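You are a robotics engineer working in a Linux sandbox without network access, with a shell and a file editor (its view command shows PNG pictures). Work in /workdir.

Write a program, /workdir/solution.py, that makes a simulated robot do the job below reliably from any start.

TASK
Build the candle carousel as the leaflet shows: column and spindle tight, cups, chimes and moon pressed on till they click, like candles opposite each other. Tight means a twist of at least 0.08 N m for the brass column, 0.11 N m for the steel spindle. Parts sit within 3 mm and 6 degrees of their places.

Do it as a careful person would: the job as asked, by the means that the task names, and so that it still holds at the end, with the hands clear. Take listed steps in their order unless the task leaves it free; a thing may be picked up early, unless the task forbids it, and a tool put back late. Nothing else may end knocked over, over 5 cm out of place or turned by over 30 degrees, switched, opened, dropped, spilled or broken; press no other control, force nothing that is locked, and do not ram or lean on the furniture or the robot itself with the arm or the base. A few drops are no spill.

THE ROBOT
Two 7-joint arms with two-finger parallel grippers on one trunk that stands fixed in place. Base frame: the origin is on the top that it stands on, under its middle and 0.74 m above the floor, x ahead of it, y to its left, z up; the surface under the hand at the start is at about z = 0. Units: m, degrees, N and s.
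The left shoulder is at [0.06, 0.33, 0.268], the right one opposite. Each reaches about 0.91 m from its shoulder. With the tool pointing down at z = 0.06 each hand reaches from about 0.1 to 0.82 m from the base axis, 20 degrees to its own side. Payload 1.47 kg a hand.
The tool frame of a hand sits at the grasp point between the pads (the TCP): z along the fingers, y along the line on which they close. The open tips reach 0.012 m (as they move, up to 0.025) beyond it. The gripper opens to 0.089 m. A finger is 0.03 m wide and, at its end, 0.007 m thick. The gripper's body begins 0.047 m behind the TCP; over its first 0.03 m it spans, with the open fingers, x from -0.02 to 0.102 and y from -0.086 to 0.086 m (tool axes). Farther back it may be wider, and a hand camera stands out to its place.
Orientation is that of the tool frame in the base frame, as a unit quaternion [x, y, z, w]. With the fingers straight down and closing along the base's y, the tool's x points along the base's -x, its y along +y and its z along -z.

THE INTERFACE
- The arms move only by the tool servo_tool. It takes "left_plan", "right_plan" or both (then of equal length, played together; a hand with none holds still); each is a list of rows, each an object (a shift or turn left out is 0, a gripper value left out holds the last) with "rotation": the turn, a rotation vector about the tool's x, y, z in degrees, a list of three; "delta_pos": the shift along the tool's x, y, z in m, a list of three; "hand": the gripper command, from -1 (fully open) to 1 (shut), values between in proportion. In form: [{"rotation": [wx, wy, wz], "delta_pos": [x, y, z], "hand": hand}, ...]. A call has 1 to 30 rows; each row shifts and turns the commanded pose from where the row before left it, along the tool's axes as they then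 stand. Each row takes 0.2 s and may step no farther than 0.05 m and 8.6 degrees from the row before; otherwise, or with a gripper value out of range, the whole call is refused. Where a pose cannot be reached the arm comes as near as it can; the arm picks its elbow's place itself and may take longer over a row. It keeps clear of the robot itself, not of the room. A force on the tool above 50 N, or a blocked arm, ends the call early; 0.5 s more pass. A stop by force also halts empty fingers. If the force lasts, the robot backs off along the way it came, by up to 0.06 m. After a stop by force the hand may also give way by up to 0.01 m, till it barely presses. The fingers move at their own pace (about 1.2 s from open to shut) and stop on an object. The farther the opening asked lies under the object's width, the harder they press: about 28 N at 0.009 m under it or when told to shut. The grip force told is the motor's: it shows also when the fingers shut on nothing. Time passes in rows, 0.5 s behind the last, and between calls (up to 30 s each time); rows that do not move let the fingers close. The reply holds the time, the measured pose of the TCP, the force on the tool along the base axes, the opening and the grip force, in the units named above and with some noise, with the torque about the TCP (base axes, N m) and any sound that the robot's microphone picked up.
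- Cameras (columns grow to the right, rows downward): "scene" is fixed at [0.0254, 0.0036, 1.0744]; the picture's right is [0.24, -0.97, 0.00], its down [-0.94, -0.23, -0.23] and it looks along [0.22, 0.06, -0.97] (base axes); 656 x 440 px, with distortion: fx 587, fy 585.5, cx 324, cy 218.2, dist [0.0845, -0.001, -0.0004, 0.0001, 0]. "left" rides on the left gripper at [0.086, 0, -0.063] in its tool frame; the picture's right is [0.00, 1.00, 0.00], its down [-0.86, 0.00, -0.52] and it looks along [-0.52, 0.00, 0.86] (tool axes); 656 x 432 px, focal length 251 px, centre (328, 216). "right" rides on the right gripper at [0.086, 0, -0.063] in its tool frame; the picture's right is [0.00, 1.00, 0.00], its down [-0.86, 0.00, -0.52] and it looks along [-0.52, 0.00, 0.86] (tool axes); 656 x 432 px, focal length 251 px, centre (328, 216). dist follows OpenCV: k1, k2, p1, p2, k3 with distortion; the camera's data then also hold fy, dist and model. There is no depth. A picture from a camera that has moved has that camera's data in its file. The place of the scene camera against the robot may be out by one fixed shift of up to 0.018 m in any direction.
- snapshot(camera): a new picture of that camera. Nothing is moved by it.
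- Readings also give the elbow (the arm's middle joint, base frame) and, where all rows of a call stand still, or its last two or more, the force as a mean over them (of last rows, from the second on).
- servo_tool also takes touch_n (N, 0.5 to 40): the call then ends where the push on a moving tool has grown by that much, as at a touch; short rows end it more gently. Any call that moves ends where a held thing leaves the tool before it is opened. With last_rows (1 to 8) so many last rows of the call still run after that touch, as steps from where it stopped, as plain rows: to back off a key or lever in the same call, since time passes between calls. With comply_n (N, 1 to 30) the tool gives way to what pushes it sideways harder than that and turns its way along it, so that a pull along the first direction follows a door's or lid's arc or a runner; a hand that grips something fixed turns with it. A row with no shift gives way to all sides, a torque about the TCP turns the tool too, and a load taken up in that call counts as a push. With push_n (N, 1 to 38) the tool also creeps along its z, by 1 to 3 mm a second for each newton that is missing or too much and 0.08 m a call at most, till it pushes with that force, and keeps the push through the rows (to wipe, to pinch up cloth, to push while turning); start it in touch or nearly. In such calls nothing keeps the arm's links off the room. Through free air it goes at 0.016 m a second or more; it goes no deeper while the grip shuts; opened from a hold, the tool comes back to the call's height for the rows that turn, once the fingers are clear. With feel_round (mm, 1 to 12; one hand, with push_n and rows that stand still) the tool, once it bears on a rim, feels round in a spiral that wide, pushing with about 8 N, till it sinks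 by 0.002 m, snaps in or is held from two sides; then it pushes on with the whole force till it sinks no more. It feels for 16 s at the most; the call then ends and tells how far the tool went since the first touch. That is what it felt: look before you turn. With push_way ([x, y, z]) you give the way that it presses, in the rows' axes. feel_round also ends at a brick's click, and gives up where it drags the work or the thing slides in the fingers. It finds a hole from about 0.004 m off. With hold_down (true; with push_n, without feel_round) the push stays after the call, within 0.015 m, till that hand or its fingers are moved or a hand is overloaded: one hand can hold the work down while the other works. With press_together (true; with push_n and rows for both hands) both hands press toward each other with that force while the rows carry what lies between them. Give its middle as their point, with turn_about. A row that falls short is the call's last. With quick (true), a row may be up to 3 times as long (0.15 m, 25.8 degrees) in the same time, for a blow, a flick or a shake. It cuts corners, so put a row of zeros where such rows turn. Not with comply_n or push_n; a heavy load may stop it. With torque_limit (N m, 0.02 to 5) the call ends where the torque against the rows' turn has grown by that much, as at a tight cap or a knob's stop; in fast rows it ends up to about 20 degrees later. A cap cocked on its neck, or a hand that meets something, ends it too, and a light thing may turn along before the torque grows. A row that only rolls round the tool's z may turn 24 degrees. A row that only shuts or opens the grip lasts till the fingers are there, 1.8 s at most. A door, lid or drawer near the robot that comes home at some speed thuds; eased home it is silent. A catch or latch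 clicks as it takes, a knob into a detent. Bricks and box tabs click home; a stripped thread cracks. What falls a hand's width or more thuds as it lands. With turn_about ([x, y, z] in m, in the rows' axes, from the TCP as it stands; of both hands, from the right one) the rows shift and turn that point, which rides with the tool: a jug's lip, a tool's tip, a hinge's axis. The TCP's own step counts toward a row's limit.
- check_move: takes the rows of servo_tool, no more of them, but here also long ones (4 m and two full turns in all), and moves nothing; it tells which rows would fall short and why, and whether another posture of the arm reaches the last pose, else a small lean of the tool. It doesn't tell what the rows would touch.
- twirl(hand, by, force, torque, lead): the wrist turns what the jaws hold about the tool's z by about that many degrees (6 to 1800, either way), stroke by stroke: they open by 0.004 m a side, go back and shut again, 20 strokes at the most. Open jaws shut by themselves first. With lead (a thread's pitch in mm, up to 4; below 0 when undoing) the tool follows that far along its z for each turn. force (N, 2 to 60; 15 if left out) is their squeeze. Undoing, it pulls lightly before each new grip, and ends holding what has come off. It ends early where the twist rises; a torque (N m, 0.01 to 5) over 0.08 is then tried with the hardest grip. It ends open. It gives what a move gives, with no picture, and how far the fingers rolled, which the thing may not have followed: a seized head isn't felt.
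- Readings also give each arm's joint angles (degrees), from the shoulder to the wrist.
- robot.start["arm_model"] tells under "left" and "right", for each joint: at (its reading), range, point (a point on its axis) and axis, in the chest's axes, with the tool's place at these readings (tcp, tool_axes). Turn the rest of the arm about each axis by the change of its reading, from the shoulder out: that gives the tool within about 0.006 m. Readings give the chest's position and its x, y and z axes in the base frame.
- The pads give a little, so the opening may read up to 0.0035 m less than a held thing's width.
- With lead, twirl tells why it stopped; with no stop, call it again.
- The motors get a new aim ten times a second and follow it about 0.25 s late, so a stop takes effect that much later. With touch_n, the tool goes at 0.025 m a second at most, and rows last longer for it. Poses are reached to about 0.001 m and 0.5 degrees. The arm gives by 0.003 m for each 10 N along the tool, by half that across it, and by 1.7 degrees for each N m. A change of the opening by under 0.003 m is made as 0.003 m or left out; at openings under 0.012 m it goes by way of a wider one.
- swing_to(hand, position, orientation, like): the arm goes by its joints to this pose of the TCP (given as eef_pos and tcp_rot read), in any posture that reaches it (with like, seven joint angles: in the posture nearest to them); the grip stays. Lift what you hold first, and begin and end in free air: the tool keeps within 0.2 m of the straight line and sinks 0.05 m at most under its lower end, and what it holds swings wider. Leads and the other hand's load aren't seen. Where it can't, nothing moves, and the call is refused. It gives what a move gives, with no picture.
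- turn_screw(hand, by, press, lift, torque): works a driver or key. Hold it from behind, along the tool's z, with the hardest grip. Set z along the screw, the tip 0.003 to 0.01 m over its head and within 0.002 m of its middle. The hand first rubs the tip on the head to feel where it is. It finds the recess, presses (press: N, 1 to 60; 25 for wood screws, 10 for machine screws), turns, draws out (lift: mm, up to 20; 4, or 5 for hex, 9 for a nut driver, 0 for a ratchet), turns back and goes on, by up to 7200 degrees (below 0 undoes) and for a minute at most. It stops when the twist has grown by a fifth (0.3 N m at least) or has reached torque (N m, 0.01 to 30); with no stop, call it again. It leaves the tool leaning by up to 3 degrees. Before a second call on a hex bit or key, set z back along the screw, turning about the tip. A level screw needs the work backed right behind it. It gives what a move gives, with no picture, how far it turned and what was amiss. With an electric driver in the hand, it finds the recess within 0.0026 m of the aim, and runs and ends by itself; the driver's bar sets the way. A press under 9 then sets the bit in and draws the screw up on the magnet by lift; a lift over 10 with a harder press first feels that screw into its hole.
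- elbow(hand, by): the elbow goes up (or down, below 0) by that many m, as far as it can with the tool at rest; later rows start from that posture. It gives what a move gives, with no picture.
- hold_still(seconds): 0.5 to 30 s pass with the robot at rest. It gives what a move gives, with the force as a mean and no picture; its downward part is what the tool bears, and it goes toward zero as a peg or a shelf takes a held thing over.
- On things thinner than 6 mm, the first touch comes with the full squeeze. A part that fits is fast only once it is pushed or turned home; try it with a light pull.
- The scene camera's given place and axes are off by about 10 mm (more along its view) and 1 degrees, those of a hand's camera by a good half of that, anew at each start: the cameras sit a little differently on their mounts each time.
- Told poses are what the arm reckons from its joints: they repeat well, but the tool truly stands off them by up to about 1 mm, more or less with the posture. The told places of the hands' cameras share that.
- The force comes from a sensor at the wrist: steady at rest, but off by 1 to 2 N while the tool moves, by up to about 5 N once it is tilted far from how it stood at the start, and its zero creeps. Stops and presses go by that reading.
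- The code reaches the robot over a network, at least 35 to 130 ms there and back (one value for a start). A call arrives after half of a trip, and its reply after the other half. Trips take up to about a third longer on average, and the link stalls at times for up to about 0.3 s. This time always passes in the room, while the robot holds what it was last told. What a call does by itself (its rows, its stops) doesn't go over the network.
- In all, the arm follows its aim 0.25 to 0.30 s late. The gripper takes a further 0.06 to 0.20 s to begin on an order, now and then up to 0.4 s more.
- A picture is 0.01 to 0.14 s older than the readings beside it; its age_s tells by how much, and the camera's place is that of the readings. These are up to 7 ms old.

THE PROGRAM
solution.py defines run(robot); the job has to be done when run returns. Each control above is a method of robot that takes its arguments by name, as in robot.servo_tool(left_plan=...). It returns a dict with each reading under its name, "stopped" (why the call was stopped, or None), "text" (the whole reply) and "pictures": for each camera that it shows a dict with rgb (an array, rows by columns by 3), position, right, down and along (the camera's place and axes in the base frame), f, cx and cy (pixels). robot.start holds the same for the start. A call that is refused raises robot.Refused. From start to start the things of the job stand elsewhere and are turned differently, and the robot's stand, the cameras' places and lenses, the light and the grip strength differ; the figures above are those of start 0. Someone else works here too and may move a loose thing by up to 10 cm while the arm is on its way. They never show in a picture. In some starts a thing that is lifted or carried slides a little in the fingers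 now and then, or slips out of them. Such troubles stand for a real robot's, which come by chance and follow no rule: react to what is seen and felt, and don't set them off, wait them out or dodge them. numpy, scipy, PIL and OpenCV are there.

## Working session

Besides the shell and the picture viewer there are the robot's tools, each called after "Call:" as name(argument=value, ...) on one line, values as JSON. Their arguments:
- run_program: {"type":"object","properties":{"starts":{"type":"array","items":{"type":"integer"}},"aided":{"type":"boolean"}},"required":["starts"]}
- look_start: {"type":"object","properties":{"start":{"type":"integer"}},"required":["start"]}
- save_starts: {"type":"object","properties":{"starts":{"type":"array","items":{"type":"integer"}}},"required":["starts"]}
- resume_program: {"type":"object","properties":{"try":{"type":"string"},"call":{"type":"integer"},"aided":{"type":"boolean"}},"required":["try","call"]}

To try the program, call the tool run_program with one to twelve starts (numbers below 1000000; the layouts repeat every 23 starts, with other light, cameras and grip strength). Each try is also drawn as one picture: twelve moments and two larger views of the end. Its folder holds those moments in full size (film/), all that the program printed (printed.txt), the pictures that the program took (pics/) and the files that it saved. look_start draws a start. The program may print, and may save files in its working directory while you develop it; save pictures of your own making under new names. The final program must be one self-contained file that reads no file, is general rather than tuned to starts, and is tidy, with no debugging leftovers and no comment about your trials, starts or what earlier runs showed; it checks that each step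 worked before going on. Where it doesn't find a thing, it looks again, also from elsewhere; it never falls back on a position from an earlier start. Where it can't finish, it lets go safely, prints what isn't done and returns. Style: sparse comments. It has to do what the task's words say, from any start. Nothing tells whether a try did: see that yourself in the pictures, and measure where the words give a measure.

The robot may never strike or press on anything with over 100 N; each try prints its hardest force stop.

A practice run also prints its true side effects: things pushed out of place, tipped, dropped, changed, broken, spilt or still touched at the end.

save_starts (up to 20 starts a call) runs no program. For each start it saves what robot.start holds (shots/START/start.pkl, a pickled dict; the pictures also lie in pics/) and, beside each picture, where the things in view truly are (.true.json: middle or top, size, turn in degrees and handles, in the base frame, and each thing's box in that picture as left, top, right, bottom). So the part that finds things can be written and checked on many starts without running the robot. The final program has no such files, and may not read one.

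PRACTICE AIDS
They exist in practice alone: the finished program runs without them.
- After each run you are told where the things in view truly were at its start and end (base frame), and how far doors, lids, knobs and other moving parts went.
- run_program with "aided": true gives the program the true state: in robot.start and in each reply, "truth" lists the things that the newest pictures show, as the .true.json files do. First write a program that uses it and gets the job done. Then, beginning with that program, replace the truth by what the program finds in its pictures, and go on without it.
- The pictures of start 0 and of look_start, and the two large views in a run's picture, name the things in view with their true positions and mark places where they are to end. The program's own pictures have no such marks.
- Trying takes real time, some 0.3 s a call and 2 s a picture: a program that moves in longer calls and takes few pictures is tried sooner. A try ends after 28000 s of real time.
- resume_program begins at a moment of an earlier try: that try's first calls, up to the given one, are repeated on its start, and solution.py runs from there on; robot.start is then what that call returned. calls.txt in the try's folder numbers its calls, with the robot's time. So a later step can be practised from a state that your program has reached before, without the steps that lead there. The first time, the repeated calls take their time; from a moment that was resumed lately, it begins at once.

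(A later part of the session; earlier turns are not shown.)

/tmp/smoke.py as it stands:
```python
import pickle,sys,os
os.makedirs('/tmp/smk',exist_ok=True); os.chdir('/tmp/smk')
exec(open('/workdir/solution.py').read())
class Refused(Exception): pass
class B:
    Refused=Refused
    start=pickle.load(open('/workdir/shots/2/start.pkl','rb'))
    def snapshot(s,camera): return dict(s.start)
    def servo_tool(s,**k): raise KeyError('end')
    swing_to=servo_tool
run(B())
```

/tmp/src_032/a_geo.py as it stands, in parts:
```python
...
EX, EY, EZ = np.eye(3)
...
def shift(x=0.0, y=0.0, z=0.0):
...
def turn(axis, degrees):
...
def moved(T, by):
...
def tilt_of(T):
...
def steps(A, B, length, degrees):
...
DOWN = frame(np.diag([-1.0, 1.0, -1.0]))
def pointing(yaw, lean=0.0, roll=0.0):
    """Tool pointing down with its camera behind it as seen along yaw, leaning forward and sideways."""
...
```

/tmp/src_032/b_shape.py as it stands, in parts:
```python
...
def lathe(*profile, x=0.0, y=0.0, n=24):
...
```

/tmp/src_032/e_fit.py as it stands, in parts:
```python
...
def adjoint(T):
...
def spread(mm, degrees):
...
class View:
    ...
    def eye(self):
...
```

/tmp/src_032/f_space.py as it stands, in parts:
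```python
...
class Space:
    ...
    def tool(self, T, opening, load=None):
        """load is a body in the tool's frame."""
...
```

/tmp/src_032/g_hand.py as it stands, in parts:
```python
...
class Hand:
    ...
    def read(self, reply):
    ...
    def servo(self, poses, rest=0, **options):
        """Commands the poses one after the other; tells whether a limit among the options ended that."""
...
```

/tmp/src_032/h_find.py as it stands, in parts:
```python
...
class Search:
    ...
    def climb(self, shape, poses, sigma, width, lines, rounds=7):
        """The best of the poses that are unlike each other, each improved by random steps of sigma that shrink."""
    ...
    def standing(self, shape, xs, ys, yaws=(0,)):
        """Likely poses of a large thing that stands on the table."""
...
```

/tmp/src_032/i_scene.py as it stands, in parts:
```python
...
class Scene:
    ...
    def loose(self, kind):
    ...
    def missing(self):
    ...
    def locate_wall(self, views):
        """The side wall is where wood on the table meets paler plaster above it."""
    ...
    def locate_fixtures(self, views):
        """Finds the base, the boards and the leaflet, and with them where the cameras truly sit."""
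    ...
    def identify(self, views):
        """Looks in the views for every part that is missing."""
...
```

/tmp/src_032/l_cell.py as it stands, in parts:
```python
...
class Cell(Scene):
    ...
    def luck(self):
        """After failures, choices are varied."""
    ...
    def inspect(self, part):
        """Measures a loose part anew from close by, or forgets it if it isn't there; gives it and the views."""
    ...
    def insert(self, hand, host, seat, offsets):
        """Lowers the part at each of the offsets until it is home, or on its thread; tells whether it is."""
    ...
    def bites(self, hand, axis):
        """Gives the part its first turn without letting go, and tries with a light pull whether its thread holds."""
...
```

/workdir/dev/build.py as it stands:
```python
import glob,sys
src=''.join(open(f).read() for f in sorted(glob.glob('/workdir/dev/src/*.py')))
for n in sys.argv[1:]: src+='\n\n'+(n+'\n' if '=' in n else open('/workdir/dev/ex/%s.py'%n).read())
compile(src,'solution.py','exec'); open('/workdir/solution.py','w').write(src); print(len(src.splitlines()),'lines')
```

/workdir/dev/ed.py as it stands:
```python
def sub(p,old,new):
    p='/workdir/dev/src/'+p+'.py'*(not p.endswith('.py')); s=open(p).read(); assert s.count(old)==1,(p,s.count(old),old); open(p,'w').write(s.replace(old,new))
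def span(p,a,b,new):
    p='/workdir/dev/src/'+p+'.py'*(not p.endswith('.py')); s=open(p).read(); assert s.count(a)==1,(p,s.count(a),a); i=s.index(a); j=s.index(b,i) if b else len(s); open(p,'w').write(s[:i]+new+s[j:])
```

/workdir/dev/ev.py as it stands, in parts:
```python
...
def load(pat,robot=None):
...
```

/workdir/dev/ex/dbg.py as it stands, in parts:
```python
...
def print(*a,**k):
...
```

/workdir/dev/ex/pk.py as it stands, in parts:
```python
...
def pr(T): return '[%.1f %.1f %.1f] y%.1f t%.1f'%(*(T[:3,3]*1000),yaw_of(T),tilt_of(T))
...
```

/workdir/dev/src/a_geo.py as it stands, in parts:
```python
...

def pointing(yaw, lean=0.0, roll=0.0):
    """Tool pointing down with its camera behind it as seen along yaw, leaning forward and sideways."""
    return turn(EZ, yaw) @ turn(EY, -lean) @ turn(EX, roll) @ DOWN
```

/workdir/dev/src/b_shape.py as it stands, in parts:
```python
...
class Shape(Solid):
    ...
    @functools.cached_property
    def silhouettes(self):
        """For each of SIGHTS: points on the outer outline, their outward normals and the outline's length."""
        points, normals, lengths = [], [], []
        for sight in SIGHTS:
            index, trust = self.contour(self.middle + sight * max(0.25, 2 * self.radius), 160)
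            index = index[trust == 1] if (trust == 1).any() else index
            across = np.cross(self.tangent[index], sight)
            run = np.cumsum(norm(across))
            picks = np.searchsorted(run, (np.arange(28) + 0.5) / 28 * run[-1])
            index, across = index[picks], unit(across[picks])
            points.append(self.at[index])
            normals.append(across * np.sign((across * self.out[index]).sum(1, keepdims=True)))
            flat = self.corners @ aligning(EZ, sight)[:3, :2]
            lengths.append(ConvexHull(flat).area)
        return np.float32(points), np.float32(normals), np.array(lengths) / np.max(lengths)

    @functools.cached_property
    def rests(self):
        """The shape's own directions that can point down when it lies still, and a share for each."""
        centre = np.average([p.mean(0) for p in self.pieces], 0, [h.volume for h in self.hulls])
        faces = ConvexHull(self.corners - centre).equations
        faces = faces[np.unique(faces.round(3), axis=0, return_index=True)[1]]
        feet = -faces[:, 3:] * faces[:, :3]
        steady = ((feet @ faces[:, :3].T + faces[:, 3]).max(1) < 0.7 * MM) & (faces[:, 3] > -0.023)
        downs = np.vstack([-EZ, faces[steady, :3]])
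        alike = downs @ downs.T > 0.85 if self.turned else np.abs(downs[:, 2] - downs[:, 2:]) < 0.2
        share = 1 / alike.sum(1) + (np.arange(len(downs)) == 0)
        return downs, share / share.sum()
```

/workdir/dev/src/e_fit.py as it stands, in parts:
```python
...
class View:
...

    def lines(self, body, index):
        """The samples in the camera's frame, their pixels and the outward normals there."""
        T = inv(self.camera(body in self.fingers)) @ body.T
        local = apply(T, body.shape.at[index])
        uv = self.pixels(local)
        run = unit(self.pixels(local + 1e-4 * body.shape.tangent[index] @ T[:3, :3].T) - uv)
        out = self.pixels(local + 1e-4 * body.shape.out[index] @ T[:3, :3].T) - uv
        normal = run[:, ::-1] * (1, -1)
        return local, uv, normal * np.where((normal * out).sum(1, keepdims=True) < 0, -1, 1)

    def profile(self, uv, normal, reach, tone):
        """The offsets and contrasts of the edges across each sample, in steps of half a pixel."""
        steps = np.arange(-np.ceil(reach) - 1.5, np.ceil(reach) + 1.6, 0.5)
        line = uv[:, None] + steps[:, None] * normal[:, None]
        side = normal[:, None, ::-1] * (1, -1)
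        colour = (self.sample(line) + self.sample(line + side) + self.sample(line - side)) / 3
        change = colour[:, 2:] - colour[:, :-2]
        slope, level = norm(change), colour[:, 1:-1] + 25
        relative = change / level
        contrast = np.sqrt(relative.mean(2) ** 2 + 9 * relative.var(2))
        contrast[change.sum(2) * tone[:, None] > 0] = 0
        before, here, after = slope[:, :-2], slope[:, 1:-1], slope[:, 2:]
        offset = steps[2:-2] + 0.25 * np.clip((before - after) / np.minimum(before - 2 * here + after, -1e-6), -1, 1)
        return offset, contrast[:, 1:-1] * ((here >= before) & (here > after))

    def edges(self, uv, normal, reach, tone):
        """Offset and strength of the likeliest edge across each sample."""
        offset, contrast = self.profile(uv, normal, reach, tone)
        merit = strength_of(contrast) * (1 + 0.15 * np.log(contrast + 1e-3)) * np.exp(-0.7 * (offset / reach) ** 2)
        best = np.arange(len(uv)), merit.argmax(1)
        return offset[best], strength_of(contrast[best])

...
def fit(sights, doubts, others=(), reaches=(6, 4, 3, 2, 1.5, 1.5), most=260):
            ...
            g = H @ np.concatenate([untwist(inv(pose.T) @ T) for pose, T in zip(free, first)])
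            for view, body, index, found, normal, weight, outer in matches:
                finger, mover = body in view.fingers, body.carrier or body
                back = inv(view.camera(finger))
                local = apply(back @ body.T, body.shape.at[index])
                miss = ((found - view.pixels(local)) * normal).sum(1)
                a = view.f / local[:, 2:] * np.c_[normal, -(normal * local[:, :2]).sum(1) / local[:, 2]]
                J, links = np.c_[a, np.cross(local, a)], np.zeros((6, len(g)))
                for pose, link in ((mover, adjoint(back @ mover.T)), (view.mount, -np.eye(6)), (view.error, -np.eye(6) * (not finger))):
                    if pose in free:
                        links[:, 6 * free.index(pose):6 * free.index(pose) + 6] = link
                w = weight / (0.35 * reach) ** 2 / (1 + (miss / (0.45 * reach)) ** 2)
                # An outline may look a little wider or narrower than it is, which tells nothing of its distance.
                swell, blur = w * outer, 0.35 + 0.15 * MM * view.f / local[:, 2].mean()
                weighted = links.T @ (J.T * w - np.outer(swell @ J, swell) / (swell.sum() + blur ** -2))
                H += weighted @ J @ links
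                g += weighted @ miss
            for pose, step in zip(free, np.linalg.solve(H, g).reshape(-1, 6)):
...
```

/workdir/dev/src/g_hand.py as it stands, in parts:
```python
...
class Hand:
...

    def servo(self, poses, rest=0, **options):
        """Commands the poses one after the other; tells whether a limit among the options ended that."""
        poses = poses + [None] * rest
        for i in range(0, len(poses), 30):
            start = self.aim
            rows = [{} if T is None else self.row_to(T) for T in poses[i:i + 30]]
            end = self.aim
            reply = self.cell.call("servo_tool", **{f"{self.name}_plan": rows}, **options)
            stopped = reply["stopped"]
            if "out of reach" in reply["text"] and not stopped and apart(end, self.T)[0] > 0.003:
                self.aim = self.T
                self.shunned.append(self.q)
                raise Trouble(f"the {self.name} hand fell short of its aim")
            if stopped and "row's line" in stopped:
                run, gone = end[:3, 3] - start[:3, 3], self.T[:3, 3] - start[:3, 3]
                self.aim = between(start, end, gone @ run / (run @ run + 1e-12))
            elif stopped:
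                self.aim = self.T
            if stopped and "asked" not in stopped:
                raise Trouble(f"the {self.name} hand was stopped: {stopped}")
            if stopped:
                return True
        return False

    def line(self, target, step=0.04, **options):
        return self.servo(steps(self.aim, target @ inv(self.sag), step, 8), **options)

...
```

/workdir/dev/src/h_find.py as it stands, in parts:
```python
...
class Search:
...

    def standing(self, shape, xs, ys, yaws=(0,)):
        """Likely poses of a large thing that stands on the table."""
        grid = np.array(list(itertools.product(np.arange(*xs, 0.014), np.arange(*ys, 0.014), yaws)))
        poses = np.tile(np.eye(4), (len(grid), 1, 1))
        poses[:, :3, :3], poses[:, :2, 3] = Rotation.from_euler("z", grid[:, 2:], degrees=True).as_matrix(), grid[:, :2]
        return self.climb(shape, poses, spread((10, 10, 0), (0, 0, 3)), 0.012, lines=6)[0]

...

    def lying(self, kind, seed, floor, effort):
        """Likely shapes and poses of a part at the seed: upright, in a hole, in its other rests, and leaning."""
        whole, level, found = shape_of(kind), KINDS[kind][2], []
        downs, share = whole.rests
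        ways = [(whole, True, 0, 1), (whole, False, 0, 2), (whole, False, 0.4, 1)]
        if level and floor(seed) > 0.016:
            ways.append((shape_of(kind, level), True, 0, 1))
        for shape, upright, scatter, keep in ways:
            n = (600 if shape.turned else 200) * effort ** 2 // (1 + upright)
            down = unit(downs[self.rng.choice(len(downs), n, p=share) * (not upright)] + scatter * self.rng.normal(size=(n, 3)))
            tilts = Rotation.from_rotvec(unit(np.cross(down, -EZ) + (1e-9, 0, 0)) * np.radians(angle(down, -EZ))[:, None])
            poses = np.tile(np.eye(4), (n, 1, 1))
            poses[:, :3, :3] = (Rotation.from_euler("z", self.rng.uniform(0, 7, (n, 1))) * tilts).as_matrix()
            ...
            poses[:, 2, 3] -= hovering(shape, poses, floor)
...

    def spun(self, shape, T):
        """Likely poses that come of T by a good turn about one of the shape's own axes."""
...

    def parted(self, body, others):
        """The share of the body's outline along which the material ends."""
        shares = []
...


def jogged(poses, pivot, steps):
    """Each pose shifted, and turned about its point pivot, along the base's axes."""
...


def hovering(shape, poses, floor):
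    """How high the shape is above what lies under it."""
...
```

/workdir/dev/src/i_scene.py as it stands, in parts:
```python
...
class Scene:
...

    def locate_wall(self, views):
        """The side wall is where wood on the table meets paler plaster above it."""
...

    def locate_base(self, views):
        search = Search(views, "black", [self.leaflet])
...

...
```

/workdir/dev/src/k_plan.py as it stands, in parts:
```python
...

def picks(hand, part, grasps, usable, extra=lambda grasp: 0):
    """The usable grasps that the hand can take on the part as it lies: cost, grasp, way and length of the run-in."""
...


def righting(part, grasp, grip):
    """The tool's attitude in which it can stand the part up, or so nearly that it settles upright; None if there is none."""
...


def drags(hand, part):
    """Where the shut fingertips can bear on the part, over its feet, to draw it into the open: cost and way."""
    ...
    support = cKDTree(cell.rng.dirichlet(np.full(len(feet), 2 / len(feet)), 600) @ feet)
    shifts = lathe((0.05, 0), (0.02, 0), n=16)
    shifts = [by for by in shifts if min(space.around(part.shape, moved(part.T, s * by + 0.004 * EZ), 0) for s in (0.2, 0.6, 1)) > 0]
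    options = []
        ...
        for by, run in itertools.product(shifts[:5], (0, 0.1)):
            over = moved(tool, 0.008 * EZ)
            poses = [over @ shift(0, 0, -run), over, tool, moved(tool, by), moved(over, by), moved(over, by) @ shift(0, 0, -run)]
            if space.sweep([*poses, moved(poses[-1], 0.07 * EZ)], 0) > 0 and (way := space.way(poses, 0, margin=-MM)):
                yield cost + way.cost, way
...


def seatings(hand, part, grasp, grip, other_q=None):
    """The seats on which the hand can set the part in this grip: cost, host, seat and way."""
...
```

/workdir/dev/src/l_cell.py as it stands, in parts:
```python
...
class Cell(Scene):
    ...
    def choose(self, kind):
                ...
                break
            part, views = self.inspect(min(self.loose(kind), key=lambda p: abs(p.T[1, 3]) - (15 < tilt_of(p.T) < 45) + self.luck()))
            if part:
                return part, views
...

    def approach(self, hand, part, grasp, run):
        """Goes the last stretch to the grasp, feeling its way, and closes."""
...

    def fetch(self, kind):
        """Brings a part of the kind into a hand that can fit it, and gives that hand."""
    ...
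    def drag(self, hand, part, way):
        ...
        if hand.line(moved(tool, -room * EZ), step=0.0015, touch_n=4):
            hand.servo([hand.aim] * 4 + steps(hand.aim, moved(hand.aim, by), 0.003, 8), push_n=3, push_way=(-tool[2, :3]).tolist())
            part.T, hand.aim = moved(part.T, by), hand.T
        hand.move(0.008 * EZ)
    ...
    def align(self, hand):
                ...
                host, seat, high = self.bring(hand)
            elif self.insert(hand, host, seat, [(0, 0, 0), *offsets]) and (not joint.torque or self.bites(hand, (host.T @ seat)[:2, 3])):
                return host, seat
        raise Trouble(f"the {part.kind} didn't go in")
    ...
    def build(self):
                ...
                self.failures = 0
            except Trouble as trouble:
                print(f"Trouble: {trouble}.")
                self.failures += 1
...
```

```bash
cd /workdir && python3 - <<'E'
import re
exec(open('/workdir/dev/ed.py').read())
def ren(f,start,end,old,new):
    p='/workdir/dev/src/%s.py'%f; s=open(p).read(); i=s.index(start); j=s.index(end,i+1) if end else len(s)
    body=re.sub(r'(?<![\w."-])%s(?![\w-])'%old,new,s[i:j]); assert body!=s[i:j],(f,start)
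    open(p,'w').write(s[:i]+body+s[j:])
sub('a_geo','''def pointing(yaw, lean=0.0, roll=0.0):
    """Tool pointing down with its camera behind it as seen along yaw, leaning forward and sideways."""
    return turn(EZ, yaw) @ turn(EY, -lean) @ turn(EX, roll) @ DOWN''','''def pointing(yaw, lean=0.0):
    """The tool pointing down and leaning forward, with its camera behind it as seen along yaw."""
    return turn(EZ, yaw) @ turn(EY, -lean) @ DOWN''')
span('h_find','    def standing(','        return self.climb(shape, poses, spread((10','''    def standing(self, shape, xs, ys):
        """Likely poses of a large thing that stands on the table."""
        poses = np.array([shift(x, y) for x in np.arange(*xs, 0.014) for y in np.arange(*ys, 0.014)])
''')
ren('h_find','def jogged','def hovering','steps','jogs')
ren('h_find','    def lying','    def spun','upright','erect')
sub('h_find','at the seed: erect, in a hole','at the seed: upright, in a hole')
ren('h_find','    def parted','def jogged','outside','outer')
ren('h_find','    def parted','def jogged','inside','inner')
ren('k_plan','def picks','def righting','run','run_in')
ren('k_plan','def drags','def seatings','run','run_in')
ren('b_shape','    def silhouettes','    def rests','run','walked')
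ren('b_shape','    def silhouettes','    def rests','picks','evenly')
ren('b_shape','    def rests',None,'alike','similar')
ren('e_fit','    def lines','    def profile','run','tangent')
ren('e_fit','        steps = np.arange(-np.ceil','    def edges','steps','taps')
ren('g_hand','    def servo','    def line','run','course')
ren('i_scene','    def locate_wall','    def locate_base','steps','changes')
ren('l_cell','    def approach','    def fetch','run','run_in')
sub('e_fit','''                for pose, link in ((mover, adjoint(back @ mover.T)), (view.mount, -np.eye(6)), (view.error, -np.eye(6) * (not finger))):''','''                for pose, link in ((mover, adjoint(back @ mover.T)), (view.mount, -np.eye(6)),
                                   (view.error, -np.eye(6) * (not finger))):''')
sub('k_plan','''    shifts = lathe((0.05, 0), (0.02, 0), n=16)
    shifts = [by for by in shifts if min(space''','''    shifts = [by for by in lathe((0.05, 0), (0.02, 0), n=16)
              if min(space''')
sub('l_cell','''            part, views = self.inspect(min(self.loose(kind), key=lambda p: abs(p.T[1, 3]) - (15 < tilt_of(p.T) < 45) + self.luck()))
''','''            handiest = min(self.loose(kind), key=lambda p: abs(p.T[1, 3]) - (15 < tilt_of(p.T) < 45) + self.luck())
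            part, views = self.inspect(handiest)
''')
sub('l_cell','''            hand.servo([hand.aim] * 4 + steps(hand.aim, moved(hand.aim, by), 0.003, 8), push_n=3, push_way=(-tool[2, :3]).tolist())
''','''            stroke = [hand.aim] * 4 + steps(hand.aim, moved(hand.aim, by), 0.003, 8)
            hand.servo(stroke, push_n=3, push_way=(-tool[2, :3]).tolist())
''')
sub('l_cell','''            elif self.insert(hand, host, seat, [(0, 0, 0), *offsets]) and (not joint.torque or self.bites(hand, (host.T @ seat)[:2, 3])):
                return host, seat''','''            elif self.insert(hand, host, seat, [(0, 0, 0), *offsets]):
                if not joint.torque or self.bites(hand, (host.T @ seat)[:2, 3]):
                    return host, seat''')
sub('l_cell','''            except Trouble as trouble:
                print(f"Trouble''','''            except (Trouble, self.robot.Refused) as trouble:
                print(f"Trouble''')
sub('l_cell','''    except Trouble as trouble:
        cell.flaws''','''    except (Trouble, robot.Refused) as trouble:
        cell.flaws''')
E
python3 /tmp/unused.py; diff -r /tmp/src_032 dev/src | grep '^>' | cut -c1-170
```

```text
unused local drags run_in
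> def pointing(yaw, lean=0.0):
>     """The tool pointing down and leaning forward, with its camera behind it as seen along yaw."""
>     return turn(EZ, yaw) @ turn(EY, -lean) @ DOWN
>             walked = np.cumsum(norm(across))
>             evenly = np.searchsorted(walked, (np.arange(28) + 0.5) / 28 * walked[-1])
>             index, across = index[evenly], unit(across[evenly])
>         similar = downs @ downs.T > 0.85 if self.turned else np.abs(downs[:, 2] - downs[:, 2:]) < 0.2
>         share = 1 / similar.sum(1) + (np.arange(len(downs)) == 0)
>         tangent = unit(self.pixels(local + 1e-4 * body.shape.tangent[index] @ T[:3, :3].T) - uv)
>         normal = tangent[:, ::-1] * (1, -1)
>         taps = np.arange(-np.ceil(reach) - 1.5, np.ceil(reach) + 1.6, 0.5)
>         line = uv[:, None] + taps[:, None] * normal[:, None]
>         offset = taps[2:-2] + 0.25 * np.clip((before - after) / np.minimum(before - 2 * here + after, -1e-6), -1, 1)
>                 for pose, link in ((mover, adjoint(back @ mover.T)), (view.mount, -np.eye(6)),
>                                    (view.error, -np.eye(6) * (not finger))):
>                 course, gone = end[:3, 3] - start[:3, 3], self.T[:3, 3] - start[:3, 3]
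>                 self.aim = between(start, end, gone @ course / (course @ course + 1e-12))
>     def standing(self, shape, xs, ys):
>         poses = np.array([shift(x, y) for x in np.arange(*xs, 0.014) for y in np.arange(*ys, 0.014)])
>         for shape, erect, scatter, keep in ways:
>             n = (600 if shape.turned else 200) * effort ** 2 // (1 + erect)
>             down = unit(downs[self.rng.choice(len(downs), n, p=share) * (not erect)] + scatter * self.rng.normal(size=(n, 3)))
>             sigma = spread((6, 6, 5), 20) if scatter else spread((6, 6, 0), (0, 0, 20) if erect else (6, 6, 20))
>                 inner, outer = self.sample(i, view.pixels(np.stack([local - across, local + across])))[..., 0]
>                 shares += list(np.clip((inner - outer) / 0.4, 0, 1)[np.isfinite(inner - outer)])
> def jogged(poses, pivot, jogs):
>     out[:, :3, :3] = Rotation.from_rotvec(jogs[:, 3:]).as_matrix() @ poses[:, :3, :3]
>     out[:, :3, 3] += jogs[:, :3] + (poses[:, :3, :3] - out[:, :3, :3]) @ pivot
>         changes = [search.tint(i, foot + 0.012 * EZ) - search.tint(i, foot - 0.012 * EY) for i in range(len(views))]
>         changes = np.clip(np.hstack(changes), -0.3, 0.8)
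>         step = np.nansum(changes, 1) / (np.isfinite(changes).sum(1) + 10)
>         for run_in in (0.03, 0.1):
>                     yield cost + way.cost + 4 * brushes, grasp, way, run_in
>     shifts = [by for by in lathe((0.05, 0), (0.02, 0), n=16)
>               if min(space.around(part.shape, moved(part.T, s * by + 0.004 * EZ), 0) for s in (0.2, 0.6, 1)) > 0]
>         for by, run_in in itertools.product(shifts[:5], (0, 0.1)):
>             handiest = min(self.loose(kind), key=lambda p: abs(p.T[1, 3]) - (15 < tilt_of(p.T) < 45) + self.luck())
>             part, views = self.inspect(handiest)
>     def approach(self, hand, part, grasp, run_in):
>         hand.line(goal @ shift(0, 0, -min(run_in, 0.025)), step=0.015)
>         hand.backing = run_in
>     def pick(self, hand, part, views, grasp, way, run_in):
>         self.approach(hand, part, grasp, run_in)
>         for run_in in (0.05, 0.022):
>             taker.backing = 0.05 - run_in
>             stroke = [hand.aim] * 4 + steps(hand.aim, moved(hand.aim, by), 0.003, 8)
>             hand.servo(stroke, push_n=3, push_way=(-tool[2, :3]).tolist())
>             elif self.insert(hand, host, seat, [(0, 0, 0), *offsets]):
>                 if not joint.torque or self.bites(hand, (host.T @ seat)[:2, 3]):
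>                     return host, seat
>             except (Trouble, self.robot.Refused) as trouble:
>     except (Trouble, robot.Refused) as trouble:
```

```bash
cd /workdir && sed -i -E 's/-run\)/-run_in)/g' dev/src/k_plan.py dev/src/l_cell.py && grep -nE '(^|[^_a-z])run([^_a-z]|$)' dev/src/*.py | cut -c1-140; grep -nE -- '-(steps|picks|alike|upright|outside|inside)\b' dev/src/*.py; python3 /tmp/unused.py; bash dev/mock.sh "[0,20]" "[10,1]"; cat > /tmp/t4.py <<'E'
exec(open('/workdir/dev/ev.py').read())
c,a,k=load('032_start27/ev/*_locate_fixtures.pkl'); print(c.locate_fixtures(*a),[pr(b.T) for b in c.boards],pr(c.base.T)); c.locate_wall(a[0]); print(c.wall.T[1,3])
t=time.time(); c.identify(a[0]); print(c.missing(),time.time()-t)
E
OMP_NUM_THREADS=1 python3 /tmp/t4.py; OMP_NUM_THREADS=1 python3 dev/t_drop.py "[93,98,106]" | cut -c1-150
```

```text
dev/src/k_plan.py:9:    """The usable grasps that the hand can take on the part as it lies: cost, grasp, way and length of the run-in."""
dev/src/l_cell.py:610:def run(robot):
unused def run
long 135 poses = [over @ shift(0, 0, -run_in), over, tool, moved(tool
      1 Trouble: the vane has to be laid down anew.
      1 0 bar/r0 .. hub/r HO[ 38 -21  13] van/l0 van/r1 van/r0(0.4) van/r1(0.3) DOWN([ 26. -20.   3.] tilt 89) HO[ 37 -20  13] van/l1(0.3) HO[ 29 -21  11] moo/l  | t 1282 calls 797 cpu 38
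      1 Trouble: the bar has to be laid down anew.
      1 20 DOWN([20. -6.  1.] tilt 0) bar/r0 .. hub/r van/r2 HO[ 29 -20  19] van/l1 van/r0(0.4) van/r0(0.4) HO[ 38 -21  26] van/l0(0.4) HO[ 37 -22  24] moo/l  | t 1319 calls 818 cpu 45
      1 10 bar/r0 .. hub/r van/r2 van/r3 van/r1(0.3) van/r1(0.3) HO[ 37 -20  14] van/l1(0.3) HO[ 37 -21  11] moo/l  | t 1168 calls 756 cpu 31
      1 Trouble: the vane has to be laid down anew.
      1 1 bar/r0 .. hub/r van/r1 van/r0 van/r1(0.3) van/r0(0.4) DOWN([ 34. -22.   3.] tilt 105) HO[ 38 -21  13] van/l0(0.4) HO[ 37 -22  12] moo/l  | t 1231 calls 770 cpu 34
True ['[309.6 340.8 -0.5] y0.0 t0.0', '[309.9 -208.5 -0.7] y0.1 t0.0'] [294.9 46.8 0.0] y3.6 t0.0
0.6460000000000002
[] 76.4703483581543
ok   93 s21 moon tilt 81 floor 0 open 20: DRAG(lean 20) HO[ 38 -23  12]  cpu 8
ok   98 s5 moon tilt 90 floor 0 open 20: DRAG(lean 20) HO[ 37 -22  11]  cpu 8
ok   106 s14 moon tilt 90 floor 0 open 7: DRAG(lean 20) DOWN(tilt 90) HO[ 31 -22  17]  cpu 14
```

```bash
cd /workdir && python3 - <<'E'
exec(open('/workdir/dev/ed.py').read())
sub('k_plan','''            over = moved(tool, 0.008 * EZ)
            poses = [over @ shift(0, 0, -run_in), over, tool, moved(tool, by), moved(over, by), moved(over, by) @ shift(0, 0, -run_in)]
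''','''            over, back = moved(tool, 0.008 * EZ), shift(0, 0, -run_in)
            poses = [over @ back, over, tool, moved(tool, by), moved(over, by), moved(over, by) @ back]
''')
E
OMP_NUM_THREADS=1 python3 dev/t_drop.py "[93]" | cut -c1-150; python3 dev/build.py pk dbg "CAP=5400" "MOST=14" && python3 /tmp/smoke.py 2>&1 | tail -2; rm -rf /tmp/src_033; cp -r dev/src /tmp/src_033; rm -rf runs/02[0-8]_start*/raw runs/02[6-8]_start*/ev
```

```text
ok   93 s21 moon tilt 81 floor 0 open 20: DRAG(lean 20) HO[ 38 -23  12]  cpu 8
2575 lines
ERR KeyError('end') [('travel', 1099), ('<genexpr>', 1099), ('glide', 1077), ('swing', 1062), ('call', 1832), ('servo_tool', 9)]
end: unfitted 20 calls 2 t 0 wall 1 cpu 2
```

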